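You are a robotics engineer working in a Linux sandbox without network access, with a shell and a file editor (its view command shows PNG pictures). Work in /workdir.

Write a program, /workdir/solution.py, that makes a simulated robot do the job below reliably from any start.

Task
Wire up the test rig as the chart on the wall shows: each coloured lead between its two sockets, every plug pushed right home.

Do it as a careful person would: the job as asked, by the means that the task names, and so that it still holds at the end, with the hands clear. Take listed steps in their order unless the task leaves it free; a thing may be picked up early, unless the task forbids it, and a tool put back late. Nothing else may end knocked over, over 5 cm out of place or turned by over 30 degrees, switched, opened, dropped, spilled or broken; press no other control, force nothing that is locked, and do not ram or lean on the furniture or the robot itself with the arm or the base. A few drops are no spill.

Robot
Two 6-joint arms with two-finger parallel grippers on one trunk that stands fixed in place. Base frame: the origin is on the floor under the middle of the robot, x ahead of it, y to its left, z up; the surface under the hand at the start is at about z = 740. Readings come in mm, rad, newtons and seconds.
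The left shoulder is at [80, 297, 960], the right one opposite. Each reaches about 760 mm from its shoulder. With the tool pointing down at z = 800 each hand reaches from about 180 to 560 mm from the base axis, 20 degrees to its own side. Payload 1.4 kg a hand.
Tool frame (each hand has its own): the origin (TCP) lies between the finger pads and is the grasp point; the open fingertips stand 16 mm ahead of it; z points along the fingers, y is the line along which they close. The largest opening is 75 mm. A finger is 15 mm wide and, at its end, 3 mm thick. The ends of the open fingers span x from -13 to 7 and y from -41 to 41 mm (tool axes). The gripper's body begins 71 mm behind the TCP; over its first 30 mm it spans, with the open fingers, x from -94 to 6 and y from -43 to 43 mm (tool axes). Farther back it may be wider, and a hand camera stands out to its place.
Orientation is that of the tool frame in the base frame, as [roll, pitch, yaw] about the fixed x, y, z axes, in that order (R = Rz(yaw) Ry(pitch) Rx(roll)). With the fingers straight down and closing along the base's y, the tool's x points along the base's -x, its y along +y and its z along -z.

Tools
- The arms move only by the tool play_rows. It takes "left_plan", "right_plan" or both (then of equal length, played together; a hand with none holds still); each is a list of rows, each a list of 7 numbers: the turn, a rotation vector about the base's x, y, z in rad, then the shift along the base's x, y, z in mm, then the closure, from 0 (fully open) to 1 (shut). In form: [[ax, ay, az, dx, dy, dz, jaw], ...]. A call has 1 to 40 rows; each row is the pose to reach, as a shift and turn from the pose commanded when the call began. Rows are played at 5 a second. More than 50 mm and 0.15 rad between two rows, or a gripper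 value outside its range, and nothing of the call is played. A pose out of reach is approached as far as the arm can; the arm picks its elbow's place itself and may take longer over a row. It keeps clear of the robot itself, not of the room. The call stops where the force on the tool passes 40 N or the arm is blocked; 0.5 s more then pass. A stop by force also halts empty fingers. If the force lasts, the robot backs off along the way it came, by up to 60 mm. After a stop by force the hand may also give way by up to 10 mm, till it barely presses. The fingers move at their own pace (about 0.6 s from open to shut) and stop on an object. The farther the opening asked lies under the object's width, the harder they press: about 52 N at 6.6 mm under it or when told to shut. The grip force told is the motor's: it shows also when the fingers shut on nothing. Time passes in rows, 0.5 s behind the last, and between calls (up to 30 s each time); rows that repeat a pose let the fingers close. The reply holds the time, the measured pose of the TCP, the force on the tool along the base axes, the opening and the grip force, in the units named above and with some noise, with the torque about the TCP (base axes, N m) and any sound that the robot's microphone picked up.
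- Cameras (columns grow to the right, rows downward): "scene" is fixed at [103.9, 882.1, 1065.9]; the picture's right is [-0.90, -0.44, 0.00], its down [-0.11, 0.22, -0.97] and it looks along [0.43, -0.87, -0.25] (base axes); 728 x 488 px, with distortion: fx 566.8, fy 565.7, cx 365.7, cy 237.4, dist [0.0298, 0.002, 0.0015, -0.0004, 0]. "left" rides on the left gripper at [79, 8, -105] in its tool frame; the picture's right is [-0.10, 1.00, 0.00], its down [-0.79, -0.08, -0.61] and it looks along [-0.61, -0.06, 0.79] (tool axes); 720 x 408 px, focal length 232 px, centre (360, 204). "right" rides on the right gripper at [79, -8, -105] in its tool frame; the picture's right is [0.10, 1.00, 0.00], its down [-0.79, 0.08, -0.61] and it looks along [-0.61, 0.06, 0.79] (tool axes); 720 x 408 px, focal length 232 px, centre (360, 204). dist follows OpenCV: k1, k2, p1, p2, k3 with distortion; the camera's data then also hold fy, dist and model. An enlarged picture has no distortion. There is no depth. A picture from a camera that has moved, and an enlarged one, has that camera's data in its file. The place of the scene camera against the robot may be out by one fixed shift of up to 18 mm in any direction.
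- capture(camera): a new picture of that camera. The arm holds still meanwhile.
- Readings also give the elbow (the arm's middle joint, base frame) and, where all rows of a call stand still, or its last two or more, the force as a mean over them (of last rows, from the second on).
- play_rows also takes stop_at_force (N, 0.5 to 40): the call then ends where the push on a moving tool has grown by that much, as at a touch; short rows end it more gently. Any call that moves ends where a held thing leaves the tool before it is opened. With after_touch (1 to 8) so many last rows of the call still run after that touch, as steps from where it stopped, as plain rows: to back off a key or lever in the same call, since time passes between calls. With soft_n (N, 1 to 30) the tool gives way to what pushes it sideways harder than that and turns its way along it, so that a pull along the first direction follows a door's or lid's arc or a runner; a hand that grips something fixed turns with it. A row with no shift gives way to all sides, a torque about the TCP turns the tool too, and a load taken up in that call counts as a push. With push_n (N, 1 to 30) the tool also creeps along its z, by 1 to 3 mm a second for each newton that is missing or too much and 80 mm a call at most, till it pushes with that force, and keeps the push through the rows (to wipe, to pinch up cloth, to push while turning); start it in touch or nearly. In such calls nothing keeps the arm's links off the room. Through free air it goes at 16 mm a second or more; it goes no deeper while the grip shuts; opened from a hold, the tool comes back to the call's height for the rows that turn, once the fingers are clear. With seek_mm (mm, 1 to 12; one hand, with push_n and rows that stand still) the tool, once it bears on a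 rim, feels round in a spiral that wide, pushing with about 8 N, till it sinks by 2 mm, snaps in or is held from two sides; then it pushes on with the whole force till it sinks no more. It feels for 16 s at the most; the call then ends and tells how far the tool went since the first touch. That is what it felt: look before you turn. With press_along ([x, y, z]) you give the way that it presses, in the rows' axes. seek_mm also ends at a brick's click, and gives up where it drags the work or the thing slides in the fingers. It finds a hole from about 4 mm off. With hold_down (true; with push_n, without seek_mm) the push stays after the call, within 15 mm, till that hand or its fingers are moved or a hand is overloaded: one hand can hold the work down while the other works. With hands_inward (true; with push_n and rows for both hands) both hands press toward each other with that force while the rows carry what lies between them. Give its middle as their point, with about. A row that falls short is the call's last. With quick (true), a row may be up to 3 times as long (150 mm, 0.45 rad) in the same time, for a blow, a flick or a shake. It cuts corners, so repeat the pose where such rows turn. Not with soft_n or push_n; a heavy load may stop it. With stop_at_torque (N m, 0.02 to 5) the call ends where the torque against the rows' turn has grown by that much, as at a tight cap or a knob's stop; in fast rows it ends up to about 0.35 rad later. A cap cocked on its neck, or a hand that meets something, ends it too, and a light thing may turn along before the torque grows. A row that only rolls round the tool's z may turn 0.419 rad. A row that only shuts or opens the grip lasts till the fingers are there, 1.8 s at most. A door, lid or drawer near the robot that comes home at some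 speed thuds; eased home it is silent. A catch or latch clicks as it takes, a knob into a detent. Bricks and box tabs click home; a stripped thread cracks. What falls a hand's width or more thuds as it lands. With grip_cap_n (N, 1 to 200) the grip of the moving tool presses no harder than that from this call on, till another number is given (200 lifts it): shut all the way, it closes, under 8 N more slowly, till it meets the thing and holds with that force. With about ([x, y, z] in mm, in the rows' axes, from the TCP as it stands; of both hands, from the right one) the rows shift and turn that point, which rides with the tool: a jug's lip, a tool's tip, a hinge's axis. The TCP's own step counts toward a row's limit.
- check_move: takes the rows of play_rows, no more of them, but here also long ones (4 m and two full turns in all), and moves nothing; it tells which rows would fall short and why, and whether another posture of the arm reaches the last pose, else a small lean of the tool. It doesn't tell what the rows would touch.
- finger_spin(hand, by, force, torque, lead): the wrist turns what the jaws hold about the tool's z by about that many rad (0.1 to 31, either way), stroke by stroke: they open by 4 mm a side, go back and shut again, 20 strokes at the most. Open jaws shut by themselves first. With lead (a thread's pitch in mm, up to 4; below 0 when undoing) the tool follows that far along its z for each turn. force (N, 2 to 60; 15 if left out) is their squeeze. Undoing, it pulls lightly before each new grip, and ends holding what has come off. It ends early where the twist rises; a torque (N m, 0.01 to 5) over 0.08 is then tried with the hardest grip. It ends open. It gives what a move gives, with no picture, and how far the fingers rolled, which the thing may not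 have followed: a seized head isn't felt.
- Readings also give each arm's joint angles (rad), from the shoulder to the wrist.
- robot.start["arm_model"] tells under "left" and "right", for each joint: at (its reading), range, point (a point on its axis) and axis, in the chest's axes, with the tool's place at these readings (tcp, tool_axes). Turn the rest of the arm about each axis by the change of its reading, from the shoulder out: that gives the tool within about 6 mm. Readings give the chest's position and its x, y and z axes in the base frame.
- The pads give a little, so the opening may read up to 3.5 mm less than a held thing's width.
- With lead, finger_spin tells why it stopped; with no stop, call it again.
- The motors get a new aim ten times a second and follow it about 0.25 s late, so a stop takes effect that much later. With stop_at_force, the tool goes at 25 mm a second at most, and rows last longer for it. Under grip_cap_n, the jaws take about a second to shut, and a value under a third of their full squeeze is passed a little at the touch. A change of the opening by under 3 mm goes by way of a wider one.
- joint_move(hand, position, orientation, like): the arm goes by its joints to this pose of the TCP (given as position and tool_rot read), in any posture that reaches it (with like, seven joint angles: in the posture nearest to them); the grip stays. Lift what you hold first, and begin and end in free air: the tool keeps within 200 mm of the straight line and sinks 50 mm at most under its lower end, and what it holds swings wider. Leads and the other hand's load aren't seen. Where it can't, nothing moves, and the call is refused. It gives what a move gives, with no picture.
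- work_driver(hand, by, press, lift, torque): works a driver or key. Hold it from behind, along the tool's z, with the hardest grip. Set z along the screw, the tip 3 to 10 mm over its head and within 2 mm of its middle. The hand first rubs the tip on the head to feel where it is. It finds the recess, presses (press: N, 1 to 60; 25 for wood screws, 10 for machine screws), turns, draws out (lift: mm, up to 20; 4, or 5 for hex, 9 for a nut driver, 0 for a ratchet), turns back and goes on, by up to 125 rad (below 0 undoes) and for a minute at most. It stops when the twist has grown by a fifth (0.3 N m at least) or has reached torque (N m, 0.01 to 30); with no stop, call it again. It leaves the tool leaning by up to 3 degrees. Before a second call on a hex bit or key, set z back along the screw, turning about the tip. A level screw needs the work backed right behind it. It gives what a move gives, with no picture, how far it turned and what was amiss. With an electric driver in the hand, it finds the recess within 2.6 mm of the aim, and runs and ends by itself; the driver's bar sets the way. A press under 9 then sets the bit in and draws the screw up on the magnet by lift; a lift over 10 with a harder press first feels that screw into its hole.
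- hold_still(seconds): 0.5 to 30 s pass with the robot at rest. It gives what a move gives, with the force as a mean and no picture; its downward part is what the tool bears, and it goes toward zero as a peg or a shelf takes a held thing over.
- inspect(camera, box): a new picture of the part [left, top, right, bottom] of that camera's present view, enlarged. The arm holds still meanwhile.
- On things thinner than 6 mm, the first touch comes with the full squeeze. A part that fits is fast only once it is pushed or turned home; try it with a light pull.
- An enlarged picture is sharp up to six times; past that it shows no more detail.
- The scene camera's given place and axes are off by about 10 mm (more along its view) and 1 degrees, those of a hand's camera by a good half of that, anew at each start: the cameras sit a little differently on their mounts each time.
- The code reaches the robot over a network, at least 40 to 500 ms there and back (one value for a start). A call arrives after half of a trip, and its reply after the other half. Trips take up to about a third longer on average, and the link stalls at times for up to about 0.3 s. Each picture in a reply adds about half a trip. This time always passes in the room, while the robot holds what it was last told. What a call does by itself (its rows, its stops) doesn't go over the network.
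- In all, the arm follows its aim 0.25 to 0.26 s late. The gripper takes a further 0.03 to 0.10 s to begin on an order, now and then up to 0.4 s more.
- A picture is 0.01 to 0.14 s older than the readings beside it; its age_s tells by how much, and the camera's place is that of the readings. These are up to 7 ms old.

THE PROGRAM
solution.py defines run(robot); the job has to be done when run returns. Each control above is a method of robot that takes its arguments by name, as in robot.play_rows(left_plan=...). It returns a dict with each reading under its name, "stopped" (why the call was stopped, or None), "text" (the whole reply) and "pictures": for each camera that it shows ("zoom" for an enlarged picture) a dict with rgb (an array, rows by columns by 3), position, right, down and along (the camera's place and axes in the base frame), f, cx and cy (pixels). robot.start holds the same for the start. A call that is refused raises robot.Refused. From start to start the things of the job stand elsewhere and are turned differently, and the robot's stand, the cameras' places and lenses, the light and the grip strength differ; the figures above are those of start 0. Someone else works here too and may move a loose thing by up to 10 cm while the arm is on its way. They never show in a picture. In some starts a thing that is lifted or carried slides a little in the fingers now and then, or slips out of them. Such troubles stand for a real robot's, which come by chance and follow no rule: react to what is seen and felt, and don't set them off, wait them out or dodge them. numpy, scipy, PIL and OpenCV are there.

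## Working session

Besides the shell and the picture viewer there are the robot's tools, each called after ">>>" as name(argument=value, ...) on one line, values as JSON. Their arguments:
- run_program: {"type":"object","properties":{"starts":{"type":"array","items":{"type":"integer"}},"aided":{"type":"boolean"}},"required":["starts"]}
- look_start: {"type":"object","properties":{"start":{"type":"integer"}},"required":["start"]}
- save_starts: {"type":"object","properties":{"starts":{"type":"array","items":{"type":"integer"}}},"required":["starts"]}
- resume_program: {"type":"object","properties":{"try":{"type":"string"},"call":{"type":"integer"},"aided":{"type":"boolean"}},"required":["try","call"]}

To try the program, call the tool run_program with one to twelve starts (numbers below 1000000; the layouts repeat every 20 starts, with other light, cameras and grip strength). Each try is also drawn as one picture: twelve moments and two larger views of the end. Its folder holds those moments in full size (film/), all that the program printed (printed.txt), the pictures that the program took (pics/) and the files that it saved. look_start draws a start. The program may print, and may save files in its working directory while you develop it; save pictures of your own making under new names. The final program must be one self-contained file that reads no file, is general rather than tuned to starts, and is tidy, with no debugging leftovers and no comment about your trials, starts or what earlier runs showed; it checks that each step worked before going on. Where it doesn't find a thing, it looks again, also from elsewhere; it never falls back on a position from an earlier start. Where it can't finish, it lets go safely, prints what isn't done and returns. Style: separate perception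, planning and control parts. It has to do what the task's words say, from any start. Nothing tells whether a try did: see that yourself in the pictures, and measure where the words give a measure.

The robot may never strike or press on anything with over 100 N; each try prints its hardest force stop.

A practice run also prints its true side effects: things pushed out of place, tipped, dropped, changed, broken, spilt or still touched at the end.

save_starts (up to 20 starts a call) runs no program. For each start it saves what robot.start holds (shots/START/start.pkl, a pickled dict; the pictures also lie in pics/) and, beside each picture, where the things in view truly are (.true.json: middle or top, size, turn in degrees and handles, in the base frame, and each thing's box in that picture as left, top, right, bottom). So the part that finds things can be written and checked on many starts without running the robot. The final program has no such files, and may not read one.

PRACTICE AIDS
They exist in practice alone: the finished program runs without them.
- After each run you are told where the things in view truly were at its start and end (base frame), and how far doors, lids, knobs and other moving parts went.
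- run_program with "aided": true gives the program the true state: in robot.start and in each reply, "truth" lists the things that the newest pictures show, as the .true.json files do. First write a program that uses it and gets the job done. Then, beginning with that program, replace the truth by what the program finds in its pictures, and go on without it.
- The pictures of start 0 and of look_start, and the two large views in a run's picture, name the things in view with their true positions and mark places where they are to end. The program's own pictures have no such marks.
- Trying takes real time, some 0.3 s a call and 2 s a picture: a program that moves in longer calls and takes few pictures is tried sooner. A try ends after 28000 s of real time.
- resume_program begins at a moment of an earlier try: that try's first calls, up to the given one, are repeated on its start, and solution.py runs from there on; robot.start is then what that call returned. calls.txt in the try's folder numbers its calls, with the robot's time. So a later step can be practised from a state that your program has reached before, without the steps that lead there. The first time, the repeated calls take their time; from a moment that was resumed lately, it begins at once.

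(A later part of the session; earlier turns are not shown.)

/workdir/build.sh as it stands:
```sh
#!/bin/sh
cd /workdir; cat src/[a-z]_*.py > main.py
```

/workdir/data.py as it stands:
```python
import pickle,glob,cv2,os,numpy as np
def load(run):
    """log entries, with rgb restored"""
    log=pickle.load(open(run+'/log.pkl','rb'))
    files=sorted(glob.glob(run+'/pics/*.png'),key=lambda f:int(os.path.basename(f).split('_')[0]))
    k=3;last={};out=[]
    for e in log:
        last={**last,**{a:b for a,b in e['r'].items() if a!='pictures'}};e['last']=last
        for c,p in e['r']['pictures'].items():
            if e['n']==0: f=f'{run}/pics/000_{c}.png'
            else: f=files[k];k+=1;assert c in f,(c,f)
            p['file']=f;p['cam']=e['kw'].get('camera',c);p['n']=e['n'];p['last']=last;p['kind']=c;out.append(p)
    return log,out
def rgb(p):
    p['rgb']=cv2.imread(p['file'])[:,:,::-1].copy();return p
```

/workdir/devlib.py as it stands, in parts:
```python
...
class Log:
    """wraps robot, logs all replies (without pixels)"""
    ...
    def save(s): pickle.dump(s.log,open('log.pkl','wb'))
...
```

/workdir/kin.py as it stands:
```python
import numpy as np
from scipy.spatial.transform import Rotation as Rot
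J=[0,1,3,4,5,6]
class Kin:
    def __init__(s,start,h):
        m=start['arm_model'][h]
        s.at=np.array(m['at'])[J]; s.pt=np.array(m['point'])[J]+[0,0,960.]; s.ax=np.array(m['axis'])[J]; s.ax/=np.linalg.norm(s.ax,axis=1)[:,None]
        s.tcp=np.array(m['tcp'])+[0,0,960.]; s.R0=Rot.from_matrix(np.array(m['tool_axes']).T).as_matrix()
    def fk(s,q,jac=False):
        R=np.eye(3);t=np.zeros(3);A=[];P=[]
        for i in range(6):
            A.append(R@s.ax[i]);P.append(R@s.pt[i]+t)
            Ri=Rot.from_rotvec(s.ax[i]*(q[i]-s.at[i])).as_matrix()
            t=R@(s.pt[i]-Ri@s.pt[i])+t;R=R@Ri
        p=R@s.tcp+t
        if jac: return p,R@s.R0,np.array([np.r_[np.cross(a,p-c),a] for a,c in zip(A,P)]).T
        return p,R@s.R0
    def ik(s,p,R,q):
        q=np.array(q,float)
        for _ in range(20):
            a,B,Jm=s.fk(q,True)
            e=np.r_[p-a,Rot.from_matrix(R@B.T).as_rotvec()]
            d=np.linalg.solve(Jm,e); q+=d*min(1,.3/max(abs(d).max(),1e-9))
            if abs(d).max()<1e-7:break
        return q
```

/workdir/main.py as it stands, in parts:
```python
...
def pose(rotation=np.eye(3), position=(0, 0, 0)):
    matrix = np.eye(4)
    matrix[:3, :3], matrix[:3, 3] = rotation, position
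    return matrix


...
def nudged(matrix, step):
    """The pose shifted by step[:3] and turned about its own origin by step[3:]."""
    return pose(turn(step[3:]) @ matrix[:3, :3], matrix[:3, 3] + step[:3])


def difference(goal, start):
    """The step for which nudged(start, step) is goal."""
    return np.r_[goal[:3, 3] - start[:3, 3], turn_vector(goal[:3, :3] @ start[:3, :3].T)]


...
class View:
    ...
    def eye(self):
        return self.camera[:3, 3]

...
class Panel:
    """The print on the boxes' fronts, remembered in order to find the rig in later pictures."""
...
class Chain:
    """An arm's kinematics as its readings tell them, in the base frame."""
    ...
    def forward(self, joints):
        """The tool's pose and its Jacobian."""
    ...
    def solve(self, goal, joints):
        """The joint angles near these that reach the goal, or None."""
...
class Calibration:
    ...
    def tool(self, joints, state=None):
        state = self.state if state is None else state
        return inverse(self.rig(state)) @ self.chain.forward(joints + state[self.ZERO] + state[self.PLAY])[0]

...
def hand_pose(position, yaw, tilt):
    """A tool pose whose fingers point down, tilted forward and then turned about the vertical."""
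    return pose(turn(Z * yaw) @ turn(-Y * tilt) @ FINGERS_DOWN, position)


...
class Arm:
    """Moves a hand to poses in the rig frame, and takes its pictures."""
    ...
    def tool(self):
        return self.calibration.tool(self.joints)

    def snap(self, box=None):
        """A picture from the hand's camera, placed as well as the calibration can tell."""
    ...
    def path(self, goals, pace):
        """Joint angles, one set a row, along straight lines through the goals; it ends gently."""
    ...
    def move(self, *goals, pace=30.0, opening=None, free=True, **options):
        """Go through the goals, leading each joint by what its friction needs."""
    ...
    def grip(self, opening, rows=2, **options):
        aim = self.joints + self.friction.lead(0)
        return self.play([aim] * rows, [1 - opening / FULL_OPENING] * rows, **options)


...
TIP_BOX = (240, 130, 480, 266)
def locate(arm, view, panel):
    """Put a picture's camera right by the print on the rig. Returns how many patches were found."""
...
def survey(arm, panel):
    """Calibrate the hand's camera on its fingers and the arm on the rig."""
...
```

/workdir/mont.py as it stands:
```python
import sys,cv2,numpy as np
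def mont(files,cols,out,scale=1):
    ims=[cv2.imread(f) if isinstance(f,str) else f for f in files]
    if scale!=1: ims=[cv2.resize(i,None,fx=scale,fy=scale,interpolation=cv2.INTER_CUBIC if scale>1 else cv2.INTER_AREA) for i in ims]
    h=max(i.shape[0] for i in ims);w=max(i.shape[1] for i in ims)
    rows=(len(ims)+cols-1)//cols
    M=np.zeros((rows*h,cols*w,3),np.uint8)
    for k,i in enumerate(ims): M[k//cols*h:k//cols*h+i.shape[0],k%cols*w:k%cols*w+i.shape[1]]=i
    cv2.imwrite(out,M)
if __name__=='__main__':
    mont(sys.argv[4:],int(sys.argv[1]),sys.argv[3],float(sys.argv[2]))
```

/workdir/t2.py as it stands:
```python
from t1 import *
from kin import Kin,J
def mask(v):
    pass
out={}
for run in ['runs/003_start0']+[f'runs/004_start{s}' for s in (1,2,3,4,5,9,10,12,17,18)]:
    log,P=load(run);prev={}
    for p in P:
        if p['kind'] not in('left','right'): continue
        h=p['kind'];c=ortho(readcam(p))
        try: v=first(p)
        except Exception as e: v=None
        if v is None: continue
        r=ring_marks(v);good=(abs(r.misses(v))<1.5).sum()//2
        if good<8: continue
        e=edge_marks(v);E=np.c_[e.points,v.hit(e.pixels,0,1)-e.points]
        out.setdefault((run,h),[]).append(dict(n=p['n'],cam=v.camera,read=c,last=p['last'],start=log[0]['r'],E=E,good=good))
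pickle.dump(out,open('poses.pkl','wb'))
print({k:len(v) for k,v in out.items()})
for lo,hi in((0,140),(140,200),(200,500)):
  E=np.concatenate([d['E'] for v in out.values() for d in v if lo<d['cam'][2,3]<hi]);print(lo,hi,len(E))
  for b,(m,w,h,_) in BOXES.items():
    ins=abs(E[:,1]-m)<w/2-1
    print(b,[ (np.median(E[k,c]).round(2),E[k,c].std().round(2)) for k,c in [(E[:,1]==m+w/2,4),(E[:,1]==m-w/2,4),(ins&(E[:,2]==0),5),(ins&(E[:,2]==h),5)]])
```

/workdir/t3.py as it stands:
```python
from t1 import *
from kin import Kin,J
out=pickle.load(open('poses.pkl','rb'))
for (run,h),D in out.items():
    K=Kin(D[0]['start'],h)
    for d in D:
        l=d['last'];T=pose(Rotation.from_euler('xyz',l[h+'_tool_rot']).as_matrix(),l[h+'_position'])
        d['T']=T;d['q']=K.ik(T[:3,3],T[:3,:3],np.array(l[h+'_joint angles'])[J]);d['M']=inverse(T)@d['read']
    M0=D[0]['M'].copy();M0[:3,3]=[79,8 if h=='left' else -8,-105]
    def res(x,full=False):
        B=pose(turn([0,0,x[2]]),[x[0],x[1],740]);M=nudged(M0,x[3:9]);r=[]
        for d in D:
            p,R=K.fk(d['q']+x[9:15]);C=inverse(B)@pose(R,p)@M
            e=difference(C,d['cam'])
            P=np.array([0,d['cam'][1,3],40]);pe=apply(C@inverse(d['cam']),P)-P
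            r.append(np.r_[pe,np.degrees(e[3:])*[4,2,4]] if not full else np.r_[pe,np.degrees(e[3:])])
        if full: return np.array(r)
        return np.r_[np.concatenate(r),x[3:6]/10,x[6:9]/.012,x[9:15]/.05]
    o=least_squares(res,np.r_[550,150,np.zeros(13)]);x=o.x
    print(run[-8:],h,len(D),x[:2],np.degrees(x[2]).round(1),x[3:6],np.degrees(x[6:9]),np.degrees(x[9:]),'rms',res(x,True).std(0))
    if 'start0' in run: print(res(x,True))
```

View /workdir/v/m.png

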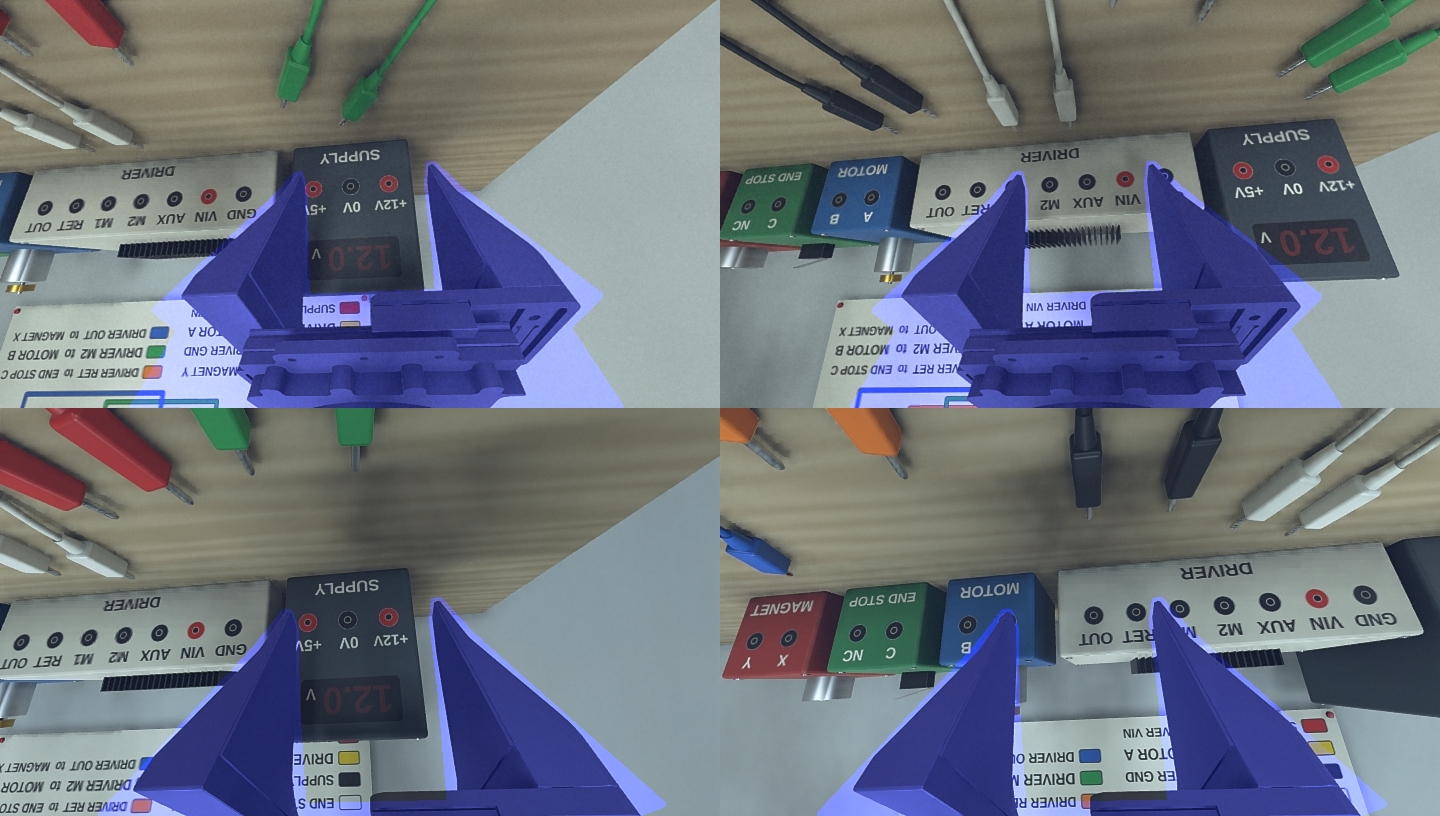

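```bash
cd /workdir; cat > an4.py <<'E'
import sys,pickle,numpy as np
from main import *
np.set_printoptions(precision=2,suppress=True,linewidth=200)
for run in sys.argv[1:]:
  log=pickle.load(open(run+'/log.pkl','rb'));st=log[0]['r']
  for side in ('left','right'):
    ch=Chain(st,side)
    def rd(r): return pose(Rotation.from_euler('xyz',r[side+'_tool_rot']).as_matrix(),r[side+'_position'])
    cmd=rd(st);D=[];T=[]
    for e in log[1:]:
        if e['name']=='play_rows' and side+'_plan' in e['kw']:
            row=np.array(e['kw'][side+'_plan'][-1]);cmd=nudged(cmd,np.r_[row[3:6],row[:3]])
            r=e['r'];q=ch.solve(rd(r),np.array(r[side+'_joint angles'])[Chain.JOINTS]);qc=ch.solve(cmd,q)
            J=ch.forward(q)[1];tau=J.T@np.r_[r[side+'_contact_force'],np.array(r[side+'_ft_torque'])*1000]/1000
            D.append(qc-q);T.append(tau)
    D=np.array(D);T=np.array(T);print(run,side,len(D))
    for j in range(6):
        A=np.c_[D[:,j],np.ones(len(D))];c=np.linalg.lstsq(A,T[:,j],rcond=None)[0]
        print(j,c,'res',np.std(T[:,j]-A@c).round(3),'sd',T[:,j].std().round(3),np.degrees(D[:,j].std()).round(2))
    if side=='left':
        print(np.c_[np.degrees(D),T][:20])
E
python3 an4.py runs/005_start0 runs/005_start2; python3 -c "
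import pickle;l=pickle.load(open('runs/005_start0/log.pkl','rb'));print(l[30]['r'].get('text'));print(l[31]['r'].get('text'))"
```

```text
runs/005_start0 left 30
0 [-24.87  -0.01] res 0.238 sd 0.287 0.37
1 [-3.95  0.15] res 0.517 sd 0.523 1.22
2 [-53.5   0.1] res 0.346 sd 1.05 1.06
3 [16.73  0.28] res 0.59 sd 0.629 0.74
4 [ 2.21 -0.  ] res 0.124 sd 0.126 0.64
5 [-4.39 -0.  ] res 0.063 sd 0.086 0.76
[[-0.56 -1.03  0.87 -0.7   0.49 -0.74  0.19 -0.17 -0.89 -0.6  -0.23  0.13]
 [ 0.22  0.53  1.06 -1.18  0.56 -0.66  0.07 -0.43 -0.6  -0.25 -0.04 -0.01]
 [ 0.1   0.82 -1.47  1.   -0.85  0.36 -0.4   0.47  1.37  0.79  0.21 -0.12]
 [-0.47  0.99 -1.09 -0.98 -0.86 -0.95  0.47  0.56  1.49  0.94 -0.2   0.18]
 [ 0.55  0.98 -1.1  -0.97  0.8   0.73 -0.22  0.36  1.38  0.84  0.08 -0.11]
 [-0.38  1.07 -1.26  0.66 -0.62 -0.97  0.4   0.58  1.6   1.06 -0.2   0.16]
 [ 0.48  1.37 -1.42 -1.    0.56  0.77 -0.14  0.26  1.43  0.94  0.06 -0.03]
 [-0.41 -0.47  0.96 -0.99 -0.78 -0.97  0.06 -0.25 -1.01 -0.6   0.02  0.05]
 [-0.31  1.12  0.84 -0.74 -0.64 -0.53  0.15 -0.43 -0.28 -0.04 -0.05  0.11]
 [-0.33  1.13 -1.2   0.78 -0.7   0.7   0.27  0.45  1.53  0.92 -0.11  0.05]
 [-0.33  1.12  0.95 -0.94 -0.58  0.71  0.33 -0.84 -0.95 -0.41 -0.04 -0.02]
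 [-0.33  1.08  0.74 -0.82  0.56 -0.64  0.03 -0.85 -0.76 -0.29 -0.06  0.04]
 [-0.59 -1.07  0.73 -0.69 -0.9  -0.84  0.   -0.18 -0.87 -0.51  0.03  0.04]
 [-0.65 -1.53 -1.09 -0.53 -1.13 -1.02  0.58  1.07  0.72  0.26 -0.2   0.13]
 [ 0.35  1.05 -1.48  0.54  0.72  0.79 -0.52 -0.1   0.56  0.4   0.2  -0.11]
 [ 0.21  1.01 -0.67 -0.55  0.38  0.55 -0.29  0.02  0.62  0.44  0.12 -0.11]
 [-0.43  0.97 -1.39  1.02 -0.69 -0.71  0.35  0.5   1.4   0.77 -0.1   0.06]
 [-0.48 -1.73  0.95  1.   -0.56 -0.82  0.2  -0.15 -0.86 -0.56 -0.12  0.07]
 [-0.23 -1.81  0.9  -0.3   0.4  -0.69  0.04  0.18 -0.94 -0.65 -0.05  0.05]
 [ 0.17 -1.8   1.01 -0.32 -0.49  0.55 -0.21 -0.08 -1.18 -0.75  0.11 -0.05]]
runs/005_start0 right 6
0 [-37.48  -0.16] res 0.329 sd 0.388 0.31
1 [3.07 0.37] res 0.596 sd 0.6 1.24
2 [-45.94   0.36] res 0.556 sd 1.135 1.23
3 [26.37  0.4 ] res 0.661 sd 0.771 0.86
4 [4.54 0.1 ] res 0.101 sd 0.12 0.84
5 [-8.65 -0.05] res 0.067 sd 0.138 0.8
runs/005_start2 left 30
0 [-15.05  -0.08] res 0.279 sd 0.305 0.47
1 [-4.48  0.02] res 0.525 sd 0.534 1.24
2 [-58.01  -0.11] res 0.296 sd 1.02 0.96
3 [ 5.22 -0.07] res 0.587 sd 0.594 0.98
4 [1.27 0.03] res 0.125 sd 0.126 0.75
5 [-3.9  -0.01] res 0.063 sd 0.076 0.61
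[[ 0.67 -0.99  0.76 -0.95  0.93  0.74 -0.15 -0.42 -1.2  -0.6   0.07 -0.08]
 [ 0.62  0.79  1.04 -1.51  1.01 -0.66 -0.62 -0.61 -0.49 -0.11  0.33 -0.08]
 [ 0.35  0.65 -0.97  0.77 -0.72  0.62 -0.3   0.46  1.17  0.66  0.2  -0.13]
 [-0.49  1.02 -1.19 -1.28 -0.89 -0.78  0.38  0.53  1.29  0.77 -0.15  0.15]
 [ 0.7   1.3  -1.51  0.46  0.96  0.91 -0.02  0.1   1.2   0.73  0.01 -0.09]
 [-0.61  0.87 -1.26  0.8  -0.9  -0.81  0.21  0.69  1.55  0.82 -0.07  0.11]
 [ 0.56  1.49 -1.21 -1.52  0.62  0.48 -0.45  0.31  1.39  0.86  0.14 -0.04]
 [ 0.81  1.35  0.7  -1.29 -0.73 -0.67 -0.   -0.99 -0.8  -0.29  0.01  0.06]
 [ 0.79 -0.42 -0.23  0.61  0.58  0.62  0.2   0.34 -0.22 -0.23 -0.06  0.01]
 [-0.39  1.39 -1.26  0.86 -0.92 -0.67 -0.17  0.31  1.25  0.7   0.07  0.07]
 [-0.34 -0.27  0.69  0.7  -0.61 -0.03  0.44 -0.36 -0.79 -0.44 -0.13  0.02]
 [-0.4   0.6   0.61  0.76  0.51 -0.04  0.12 -0.73 -0.72 -0.35 -0.08 -0.  ]
 [-0.68 -0.93  1.25  0.66 -0.81 -0.61 -0.15 -0.15 -0.85 -0.53  0.1  -0.01]
 [-0.42 -1.23  0.66  0.89 -0.75  0.45  0.22 -0.24 -1.29 -0.79  0.01 -0.07]
 [ 0.44  1.37 -1.21  0.77  0.7   0.61 -0.09  0.15  1.02  0.57  0.03 -0.09]
 [ 0.08  1.19  0.65  0.96  0.9   0.75 -0.07 -0.8  -0.69 -0.34 -0.03 -0.04]
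 [ 0.28 -0.98  0.68  0.75  0.53  0.54 -0.74  0.4  -0.3  -0.26  0.22 -0.06]
 [-0.64 -1.53  1.04 -0.33 -0.91 -0.71  0.19 -0.14 -1.02 -0.62 -0.07  0.11]
 [-0.5  -1.53  0.63 -1.07 -0.65 -0.69 -0.11  0.01 -1.11 -0.67  0.03  0.09]
 [ 0.14 -1.67 -0.35  0.93  0.54 -0.71  0.02  0.62 -0.06 -0.17 -0.08  0.02]]
runs/005_start2 right 6
0 [-31.06  -0.11] res 0.108 sd 0.302 0.52
1 [1.1  0.04] res 0.415 sd 0.415 1.03
2 [-41.61   0.  ] res 0.411 sd 0.887 1.08
3 [26.05  0.16] res 0.363 sd 0.559 0.93
4 [6.06 0.12] res 0.156 sd 0.168 0.6
5 [-6.26 -0.05] res 0.041 sd 0.113 0.97
taken
time_s: 49.3
left_position: [490.2, 440.2, 809.8]
left_tool_rot: [3.079, 0.6, 3.08]
left_contact_force: [1.6, -0.3, 1.6]
left_ft_torque: [0.08, 0.09, 0.02]
left_grip_width: 75.0
left_gripper_force: 0.0
left_joint angles: [-0.344, 0.536, 0.0, 1.932, 0.093, 1.405, -0.335]
left_elbow: [206.0, 352.1, 1187.0]
right_position: [355.4, -209.1, 945.5]
right_tool_rot: [3.129, 0.295, 3.105]
right_contact_force: [0.6, 0.7, -2.2]
right_ft_torque: [0.0, -0.02, -0.08]
right_grip_width: 75.0
right_gripper_force: 0.1
right_joint angles: [0.3, 0.045, 0.0, 1.904, 0.908, 1.655, 0.323]
right_elbow: [91.1, -289.9, 1224.1]
left joints allow a turn about the tool's z of: [1.745, -2.443]
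chest position: [-0.1, 0.0, 959.9]
chest axes: [[1.0, 0.0, 0.0], [0.0, 1.0, 0.0], [0.0, 0.0, 1.0]]
```

```bash
cd /workdir; cat > an4.py <<'E'
import sys,pickle,numpy as np
from main import *
np.set_printoptions(precision=2,suppress=True,linewidth=200)
for run in sys.argv[1:]:
  log=pickle.load(open(run+'/log.pkl','rb'));st=log[0]['r']
  for side in ('left',):
    ch=Chain(st,side)
    def rd(r): return pose(Rotation.from_euler('xyz',r[side+'_tool_rot']).as_matrix(),r[side+'_position'])
    cmd=rd(st);D=[];W=[];JJ=[]
    for e in log[1:]:
        if e['name']=='play_rows' and side+'_plan' in e['kw']:
            row=np.array(e['kw'][side+'_plan'][-1]);cmd=nudged(cmd,np.r_[row[3:6],row[:3]])
            r=e['r'];q=ch.solve(rd(r),np.array(r[side+'_joint angles'])[Chain.JOINTS]);qc=ch.solve(cmd,q)
            J=ch.forward(q)[1];J[:3]/=1000;JJ.append(J)
            D.append(qc-q);W.append(np.r_[r[side+'_contact_force'],r[side+'_ft_torque']])
    D=np.array(D);W=np.array(W);print(run,side,len(D),W.std(0))
    for lam in (0,1e-4,1e-3,3e-3,1e-2,3e-2):
      for w in (1,.3,.1):
        S=np.diag([1,1,1,w,w,w])
        M=np.array([S@np.linalg.solve(S@J@J.T@S+lam*np.eye(6),S@J) for J in JJ])
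        A=np.concatenate([M*D[:,None,:],M],2)*np.array([1,1,1,10,10,10])[:,None]
        b=W*[1,1,1,10,10,10]
        c=np.linalg.lstsq(A.reshape(-1,12),b.ravel(),rcond=None)[0]
        print(lam,w,c[:6],(b-A@c).std(0))
E
python3 an4.py runs/005_start0 runs/005_start2
```

```text
runs/005_start0 left 30 [2.82 1.38 1.28 0.03 0.04 0.05]
0 1 [ -5.43 -10.53  -1.91  -0.94  -0.83  -3.95] [2.17 1.06 0.88 0.57 1.23 0.35]
0 0.3 [ -5.43 -10.53  -1.91  -0.94  -0.83  -3.95] [2.17 1.06 0.88 0.57 1.23 0.35]
0 0.1 [ -5.43 -10.53  -1.91  -0.94  -0.83  -3.95] [2.17 1.06 0.88 0.57 1.23 0.35]
0.0001 1 [ -5.44 -10.57  -1.93  -0.94  -0.84  -3.95] [2.17 1.06 0.88 0.57 1.23 0.35]
0.0001 0.3 [ -5.46 -10.62  -1.95  -0.94  -0.84  -3.96] [2.17 1.06 0.88 0.57 1.23 0.35]
0.0001 0.1 [ -5.62 -11.05  -2.1   -0.92  -0.84  -4.  ] [2.15 1.06 0.86 0.57 1.24 0.35]
0.001 1 [ -5.52 -10.9   -2.1   -0.93  -0.84  -4.  ] [2.16 1.06 0.88 0.57 1.23 0.35]
0.001 0.3 [ -5.7  -11.38  -2.28  -0.92  -0.85  -4.04] [2.14 1.05 0.86 0.57 1.24 0.35]
0.001 0.1 [ -7.3  -14.63  -4.32  -0.54  -0.91  -4.41] [1.97 1.01 0.77 0.6  1.3  0.34]
0.003 1 [ -5.7  -11.56  -2.52  -0.92  -0.85  -4.1 ] [2.15 1.06 0.87 0.57 1.24 0.35]
0.003 0.3 [ -6.26 -12.85  -3.18  -0.83  -0.87  -4.23] [2.09 1.04 0.83 0.58 1.27 0.35]
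0.003 0.1 [-10.79 -18.44 -11.25   1.08  -1.13  -5.27] [1.64 0.92 0.74 0.6  1.33 0.32]
0.01 1 [ -6.31 -13.13  -4.5   -0.75  -0.91  -4.42] [2.11 1.04 0.85 0.56 1.28 0.35]
0.01 0.3 [ -8.21 -16.28  -7.77  -0.15  -1.    -4.83] [1.92 0.99 0.77 0.59 1.34 0.34]
0.01 0.1 [-19.46 -21.75 -35.48   3.52  -2.4   -8.16] [1.07 0.75 0.76 0.55 1.18 0.31]
0.03 1 [ -7.22 -12.87 -16.26   0.39  -1.22  -5.12] [1.95 1.   0.91 0.54 1.38 0.35]
0.03 0.3 [-12.57 -19.42 -31.93   2.46  -1.68  -6.39] [1.47 0.87 0.72 0.59 1.46 0.34]
0.03 0.1 [-31.13 -27.91 -74.73  -5.28  -7.35 -16.34] [0.92 0.62 0.64 0.37 0.65 0.31]
runs/005_start2 left 30 [2.77 1.35 1.47 0.04 0.05 0.05]
0 1 [ -1.37 -13.92  -1.32  -1.76  -2.23  -3.02] [2.   1.06 1.   0.68 1.17 0.37]
0 0.3 [ -1.37 -13.92  -1.32  -1.76  -2.23  -3.02] [2.   1.06 1.   0.68 1.17 0.37]
0 0.1 [ -1.37 -13.92  -1.32  -1.76  -2.23  -3.02] [2.   1.06 1.   0.68 1.17 0.37]
0.0001 1 [ -1.39 -13.97  -1.33  -1.76  -2.23  -3.02] [2.   1.06 1.   0.68 1.17 0.37]
0.0001 0.3 [ -1.4  -14.02  -1.35  -1.77  -2.24  -3.03] [2.   1.05 1.   0.68 1.17 0.37]
0.0001 0.1 [ -1.5  -14.47  -1.5   -1.83  -2.27  -3.08] [1.98 1.05 0.99 0.69 1.17 0.37]
0.001 1 [ -1.58 -14.34  -1.49  -1.81  -2.24  -3.05] [2.   1.05 1.   0.68 1.17 0.37]
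0.001 0.3 [ -1.7  -14.84  -1.67  -1.88  -2.27  -3.11] [1.98 1.05 0.99 0.69 1.18 0.37]
0.001 0.1 [ -2.77 -18.06  -3.65  -2.33  -2.54  -3.61] [1.81 1.01 0.95 0.7  1.17 0.34]
0.003 1 [ -1.99 -15.09  -1.87  -1.91  -2.24  -3.12] [1.99 1.05 1.   0.68 1.18 0.36]
0.003 0.3 [ -2.35 -16.44  -2.5   -2.09  -2.34  -3.3 ] [1.93 1.04 0.97 0.69 1.18 0.36]
0.003 0.1 [ -5.46 -21.51 -10.47  -2.96  -3.12  -4.71] [1.53 0.94 0.96 0.69 1.18 0.3 ]
0.01 1 [ -3.41 -16.96  -3.64  -2.2   -2.28  -3.4 ] [1.97 1.06 0.99 0.68 1.21 0.35]
0.01 0.3 [ -4.56 -20.2   -6.75  -2.65  -2.59  -3.98] [1.79 1.01 0.94 0.69 1.23 0.33]
0.01 0.1 [-12.35 -24.36 -35.58  -5.06  -5.33  -8.15] [1.01 0.84 0.94 0.62 1.08 0.26]
0.03 1 [ -6.43 -17.52 -14.06  -2.63  -2.58  -4.27] [1.9  1.06 0.99 0.66 1.32 0.32]
0.03 0.3 [ -9.23 -24.3  -29.75  -3.63  -3.62  -5.87] [1.45 0.94 0.85 0.7  1.37 0.29]
0.03 0.1 [-22.39 -30.28 -77.3  -13.04 -11.96 -17.09] [0.91 0.8  0.81 0.42 0.62 0.28]
```

```bash
cd /workdir; ls shots/0 shots/0/pics; python3 -c "
import json
for t in json.load(open('shots/0/pics/000_scene.true.json')) if 1 else 0: print(t)
" | cut -c1-260 | head -30; cat runs/005_start0/calls.txt | head -20 | cut -c1-200
```

```text
shots/0:
pics
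start.pkl

shots/0/pics:
000_left.json
000_left.png
000_left.true.json
000_right.json
000_right.png
000_right.true.json
000_scene.json
000_scene.png
000_scene.true.json
time_s
things
1 1.9 s play_rows
2 2.1 s inspect
3 5.4 s play_rows
4 5.6 s inspect
5 8.1 s play_rows
6 8.3 s capture
7 12.1 s play_rows
8 12.4 s capture
9 15.6 s play_rows
10 15.8 s capture
11 19.8 s play_rows
12 22.2 s play_rows
13 22.4 s inspect
14 25.7 s play_rows
15 25.9 s inspect
16 28.4 s play_rows
17 28.6 s capture
18 32.4 s play_rows
19 32.6 s capture
20 35.7 s play_rows
```

```bash
cd /workdir; python3 -c "
import json
for t in json.load(open('shots/0/pics/000_scene.true.json'))['things']: print(t)
" | cut -c1-260 | head -30; grep -n "551\|rig" t1.py t2.py t3.py an*.py | head -20
```

```text
{'name': 'green test lead', 'centre': [389.0, 486.0, 742.0], 'corners': [[343.0, 539.0, 742.0], [322.0, 517.0, 742.0], [447.0, 420.0, 746.0], [471.0, 455.0, 746.0]], 'top_z': 746.0, 'box': [234, 368, 330, 464]}
{'name': 'green test plug', 'centre': [492.0, 441.0, 746.0], 'size': [12.0, 12.0, 52.0], 'yaw': -125.0, 'tilt': 90, 'foot_top_z': [740.0, 752.0], 'box': [221, 360, 238, 382]}
{'name': 'green test plug', 'centre': [468.0, 406.0, 746.0], 'size': [12.0, 12.0, 52.0], 'yaw': -125.0, 'tilt': 90, 'foot_top_z': [740.0, 752.0], 'box': [257, 351, 275, 373]}
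{'name': 'red test lead', 'centre': [312.0, 343.0, 742.0], 'corners': [[251.0, 377.0, 742.0], [238.0, 348.0, 742.0], [389.0, 302.0, 746.0], [400.0, 342.0, 746.0]], 'top_z': 746.0, 'box': [343, 338, 474, 398]}
{'name': 'red test plug', 'centre': [424.0, 336.0, 746.0], 'size': [12.0, 12.0, 52.0], 'yaw': -104.0, 'tilt': 90, 'foot_top_z': [740.0, 752.0], 'box': [313, 336, 345, 353]}
{'name': 'red test plug', 'centre': [413.0, 295.0, 746.0], 'size': [12.0, 12.0, 52.0], 'yaw': -104.0, 'tilt': 90, 'foot_top_z': [740.0, 752.0], 'box': [336, 325, 367, 342]}
{'name': 'white test lead', 'centre': [384.0, 242.0, 742.0], 'corners': [[470.0, 261.0, 746.0], [311.0, 257.0, 742.0], [316.0, 226.0, 742.0], [469.0, 219.0, 746.0]], 'top_z': 746.0, 'box': [326, 305, 445, 342]}
{'name': 'white test plug', 'centre': [495.0, 261.0, 746.0], 'size': [12.0, 12.0, 52.0], 'yaw': -91.0, 'tilt': 90, 'foot_top_z': [740.0, 752.0], 'box': [296, 307, 328, 320]}
{'name': 'white test plug', 'centre': [494.0, 219.0, 746.0], 'size': [12.0, 12.0, 52.0], 'yaw': -91.0, 'tilt': 90, 'foot_top_z': [740.0, 752.0], 'box': [311, 297, 343, 310]}
{'name': 'black test lead', 'centre': [372.0, 113.0, 742.0], 'corners': [[448.0, 153.0, 746.0], [300.0, 113.0, 742.0], [305.0, 82.0, 742.0], [461.0, 113.0, 746.0]], 'top_z': 746.0, 'box': [375, 283, 483, 305]}
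{'name': 'black test plug', 'centre': [472.0, 161.0, 746.0], 'size': [12.0, 12.0, 52.0], 'yaw': -72.0, 'tilt': 90, 'foot_top_z': [740.0, 752.0], 'box': [342, 288, 375, 298]}
{'name': 'black test plug', 'centre': [485.0, 121.0, 746.0], 'size': [12.0, 12.0, 52.0], 'yaw': -72.0, 'tilt': 90, 'foot_top_z': [740.0, 752.0], 'box': [346, 279, 378, 289]}
{'name': 'orange test lead', 'centre': [302.0, 56.0, 742.0], 'corners': [[384.0, 86.0, 746.0], [228.0, 59.0, 742.0], [232.0, 33.0, 742.0], [389.0, 52.0, 746.0]], 'top_z': 746.0, 'box': [429, 279, 537, 301]}
{'name': 'orange test plug', 'centre': [408.0, 92.0, 746.0], 'size': [12.0, 12.0, 52.0], 'yaw': -77.0, 'tilt': 90, 'foot_top_z': [740.0, 752.0], 'box': [397, 281, 429, 289]}
{'name': 'orange test plug', 'centre': [413.0, 55.0, 746.0], 'size': [12.0, 12.0, 52.0], 'yaw': -82.0, 'tilt': 90, 'foot_top_z': [740.0, 752.0], 'box': [404, 274, 434, 283]}
{'name': 'yellow test lead', 'centre': [330.0, -2.0, 742.0], 'corners': [[262.0, 20.0, 742.0], [258.0, -11.0, 742.0], [416.0, -31.0, 746.0], [413.0, 7.0, 746.0]], 'top_z': 746.0, 'box': [428, 263, 524, 289]}
t1.py:6:def readcam(p): return pose(np.array([p['right'],p['down'],p['along']]).T,p['position'])
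t2.py:9:        if p['kind'] not in('left','right'): continue
an3.py:12:    for c in ['left','right','scene']:
```

```bash
cd /workdir; cat >> devlib.py <<'E'

def keep(name,robot,*objs):
    """pickle objs (arms, panel, ...) without the robot"""
    import io
    class P(pickle.Pickler):
        def persistent_id(s,o): return 'robot' if o is robot else None
    with open(name+'.ck','wb') as f: P(f).dump(objs)
    print('CHECKPOINT',name,'call',robot.n)
def restore(path,robot):
    class U(pickle.Unpickler):
        def persistent_load(s,i): return robot
    return U(open(path,'rb')).load()
E
cat > solution.py <<'E'
import sys; sys.path.insert(0,'/workdir')
from devlib import Log,keep,restore
from main import *
np.set_printoptions(precision=2,suppress=True,linewidth=200)
def run(robot):
    robot=Log(robot)
    def rep(t): print(t,robot.n,L.tool[:3,3],np.degrees(difference(L.tool,hand_pose((0,0,0),0,T))[3:]),'F',L.force,'w',L.opening)
    def look(t):
        v=L.snap();n=locate(L,v,panel);rep(t+' vis%d'%n);return v
    T=np.radians(40)
    try:
        L=Arm(robot,'left');panel=Panel()
        survey(L,panel)
        keep('survey',robot,L,panel)
        p=np.array([-56-21,23,17.])
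        L.move(hand_pose(p+[0,0,30],0,T),opening=30);look('above')
        L.move(hand_pose(p+[0,0,10],0,T));look('near')
        L.move(hand_pose(p+[0,0,-3],0,T),free=False);look('down')
        L.grip(0,4);look('grip');L.snap(TIP_BOX)
        L.move(hand_pose(p+[0,0,34],0,T));look('lift');L.snap(TIP_BOX)
        keep('lift',robot,L,panel)
        g=hand_pose((-47-8,32,51),0,T)
        L.move(g);look('front');L.move(g);look('front');L.snap(TIP_BOX)
        keep('front',robot,L,panel)
        for k in range(10):
            g=nudged(g,np.r_[3,0,0,0,0,0])
            s=L.move(g,free=False);look('push %s'%s)
            if k%3==0:L.snap(TIP_BOX)
            t=robot.log[-3]['r']['text']
        keep('pushed',robot,L,panel)
        L.grip(30,3);look('open');L.move(nudged(L.tool,np.r_[-30,0,30,0,0,0]));look('back')
    finally: robot.save()
E
./build.sh
```

```text
(no output)
```

>>> run_program(starts=[0])

```text
start 0: the program ran to its end; ended at 58 s after 55 calls; force stops 0; side effects: none; picture: runs/006_start0/film.png
truly, at the start (base frame, mm): green test lead middle [389.0, 486.0, 742.0]; green test plug middle [492.0, 441.0, 746.0], turned -125.0 degrees; green test plug middle [468.0, 406.0, 746.0], turned -125.0 degrees; red test lead middle [312.0, 343.0, 742.0]; red test plug middle [424.0, 336.0, 746.0], turned -104.0 degrees; red test plug middle [413.0, 295.0, 746.0], turned -104.0 degrees; white test lead middle [384.0, 242.0, 742.0]; white test plug middle [495.0, 261.0, 746.0], turned -91.0 degrees; white test plug middle [494.0, 219.0, 746.0], turned -91.0 degrees; black test lead middle [372.0, 113.0, 742.0]; black test plug middle [472.0, 161.0, 746.0], turned -72.0 degrees; black test plug middle [485.0, 121.0, 746.0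], turned -72.0 degrees; orange test lead middle [302.0, 56.0, 742.0]; orange test plug middle [408.0, 92.0, 746.0], turned -77.0 degrees; orange test plug middle [413.0, 55.0, 746.0], turned -82.0 degrees; yellow test lead middle [330.0, -2.0, 742.0]
truly, at the end (base frame, mm): green test lead middle [389.0, 486.0, 742.0]; green test plug middle [492.0, 441.0, 746.0], turned -125.0 degrees; green test plug middle [468.0, 406.0, 746.0], turned -125.0 degrees; red test lead middle [312.0, 343.0, 742.0]; red test plug middle [424.0, 336.0, 746.0], turned -104.0 degrees; red test plug middle [413.0, 295.0, 746.0], turned -104.0 degrees; white test lead middle [408.0, 265.0, 753.0]; white test plug middle [531.0, 270.0, 782.0], turned -90.0 degrees; white test plug middle [494.0, 219.0, 746.0], turned -91.0 degrees; black test lead middle [372.0, 113.0, 742.0]; black test plug middle [472.0, 161.0, 746.0], turned -72.0 degrees; black test plug middle [485.0, 121.0, 746.0], turned -72.0 degrees; orange test lead middle [302.0, 56.0, 742.0]; orange test plug middle [408.0, 92.0, 746.0], turned -77.0 degrees; orange test plug middle [413.0, 55.0, 746.0], turned -82.0 degrees; yellow test lead middle [330.0, -2.0, 742.0]
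CHECKPOINT survey call 10
above vis22 12 [-79.95  20.45  46.62] [-0.02  0.55 -0.47] F [ 0.1 -1.1  1.8] w 30.3
near vis20 14 [-76.08  22.92  29.49] [-0.02 -0.37  0.05] F [ 0.  -0.7  1.7] w 30.3
down vis21 16 [-78.09  23.51  15.68] [ 0.18  0.19 -0.12] F [-1.1 -0.7  3.9] w 30.3
grip vis21 18 [-77.2   21.89  15.62] [-0.14  0.   -0.29] F [-0.5 -0.7 -0.8] w 10.8
lift vis21 21 [-80.28  22.55  44.43] [-0.03  1.1  -0.3 ] F [-0.4  0.2 -2.1] w 10.8
CHECKPOINT lift call 22
front vis21 24 [-54.9   30.47  53.98] [ 0.38 -0.05  0.08] F [-3.4  0.6  0.9] w 10.8
front vis21 26 [-53.99  31.81  52.67] [-0.1  -0.23  0.09] F [-0.4 -0.8  1.7] w 10.8
CHECKPOINT front call 27
push None vis21 29 [-51.85  32.43  52.33] [-0.08  0.2  -0.22] F [-4.1 -0.3  1. ] w 10.8
push None vis21 32 [-48.78  31.84  52.25] [-0.11  0.08 -0.25] F [-3.9 -0.1  0.8] w 10.8
push None vis21 34 [-46.86  32.52  51.65] [-0.    0.16 -0.15] F [-4.8  1.   1.5] w 10.8
push None vis20 36 [-46.7   32.48  51.89] [ 0.19  0.51 -0.13] F [-4.9  0.5  1.9] w 10.8
push None vis20 39 [-44.84  32.9   52.06] [ 0.22  0.74 -0.17] F [-7.6  0.6  3.2] w 10.8
push None vis20 41 [-42.5   32.54  52.28] [ 0.3   1.01 -0.08] F [-5.6 -0.2  2.5] w 10.8
push None vis19 43 [-41.81  32.69  52.62] [ 0.32  1.47 -0.05] F [-10.    0.2   6.1] w 10.8
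push None vis19 46 [-41.05  32.56  53.  ] [0.35 2.01 0.02] F [-10.8   0.7   7.1] w 10.8
push None vis19 48 [-40.79  32.41  53.31] [0.35 2.5  0.04] F [-11.6   0.3   8.7] w 10.8
push None vis19 50 [-40.47  32.32  53.75] [0.35 3.27 0.04] F [-13.4   0.2   9.6] w 10.8
CHECKPOINT pushed call 51
open vis17 53 [-37.06  31.74  48.44] [0.33 3.27 0.11] F [ 1.9 -0.4 -1.6] w 29.7
back vis25 55 [-64.79  33.08  80.41] [0.31 3.12 0.04] F [ 3.2  0.4 -1.8] w 29.7
```

```bash
cd /workdir; ls runs/006_start0/pics/*.png | tr '\n' ' '; P=runs/006_start0/pics; python3 - <<'E'
import data,mont
log,pics=data.load('runs/006_start0')
for p in pics: print(p['n'],p['file'][-14:],end='; ')
f={p['n']:p['file'] for p in pics}
mont.mont([f[n] for n in (14,18,19,22,26,27,50,55)],2,'v/m.png',1)
print(log[51]['r']['text'] if 0 else log[49]['r']['text'])
print([ (e['n'],e['r']['text'][:80]) for e in log if 'sound' in e['r'].get('text','') or 'click' in e['r'].get('text','')])
E
```

```text
runs/006_start0/pics/000_left.png runs/006_start0/pics/000_right.png runs/006_start0/pics/000_scene.png runs/006_start0/pics/002_zoom.png runs/006_start0/pics/005_zoom.png runs/006_start0/pics/007_left.png runs/006_start0/pics/010_left.png runs/006_start0/pics/012_left.png runs/006_start0/pics/015_left.png runs/006_start0/pics/017_left.png runs/006_start0/pics/019_left.png runs/006_start0/pics/022_left.png runs/006_start0/pics/023_zoom.png runs/006_start0/pics/025_left.png runs/006_start0/pics/026_zoom.png runs/006_start0/pics/029_left.png runs/006_start0/pics/031_left.png runs/006_start0/pics/032_zoom.png runs/006_start0/pics/034_left.png runs/006_start0/pics/035_zoom.png runs/006_start0/pics/038_left.png runs/006_start0/pics/040_left.png runs/006_start0/pics/042_left.png runs/006_start0/pics/043_zoom.png runs/006_start0/pics/046_left.png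 runs/006_start0/pics/048_left.png runs/006_start0/pics/050_left.png runs/006_start0/pics/051_zoom.png runs/006_start0/pics/054_left.png runs/006_start0/pics/056_left.png runs/006_start0/pics/058_left.png runs/006_start0/pics/059_zoom.png runs/006_start0/pics/062_left.png runs/006_start0/pics/064_left.png 0 /000_scene.png; 0 /000_right.png; 0 s/000_left.png; 2 s/002_zoom.png; 4 s/005_zoom.png; 6 s/007_left.png; 8 s/010_left.png; 10 s/012_left.png; 12 s/015_left.png; 14 s/017_left.png; 16 s/019_left.png; 18 s/022_left.png; 19 s/023_zoom.png; 21 s/025_left.png; 22 s/026_zoom.png; 24 s/029_left.png; 26 s/031_left.png; 27 s/032_zoom.png; 29 s/034_left.png; 30 s/035_zoom.png; 32 s/038_left.png; 34 s/040_left.png; 36 s/042_left.png; 37 s/043_zoom.png; 39 s/046_left.png; 41 s/048_left.png; 43 s/050_left.png; 44 s/051_zoom.png; 46 s/054_left.png; 48 s/056_left.png; 50 s/058_left.png; 51 s/059_zoom.png; 53 s/062_left.png; 55 s/064_left.png; time_s: 53.2
left_position: [510.7, 271.2, 792.2]
left_tool_rot: [3.06, 0.623, 3.077]
left_contact_force: [-13.4, 0.2, 9.6]
left_ft_torque: [-0.03, -0.36, 0.0]
left_grip_width: 10.8
left_gripper_force: 52.3
left_joint angles: [0.099, 0.565, 0.0, 1.986, -0.031, 1.672, 0.028]
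left_elbow: [221.0, 284.0, 1182.9]
right_position: [304.9, -385.3, 987.6]
right_tool_rot: [-3.14, -0.019, 3.126]
right_contact_force: [-0.2, -0.2, -0.7]
right_ft_torque: [0.0, 0.01, 0.0]
right_grip_width: 75.0
right_gripper_force: 0.1
right_joint angles: [-0.286, 0.127, 0.0, 1.663, 1.37, 1.578, -0.269]
right_elbow: [111.0, -314.9, 1221.9]
left joints allow a turn about the tool's z of: [2.094, -2.094]
chest position: [-0.4, -0.1, 959.9]
chest axes: [[1.0, 0.0, 0.0004], [0.0, 1.0, 0.0001], [-0.0004, -0.0001, 1.0]]
[]
```

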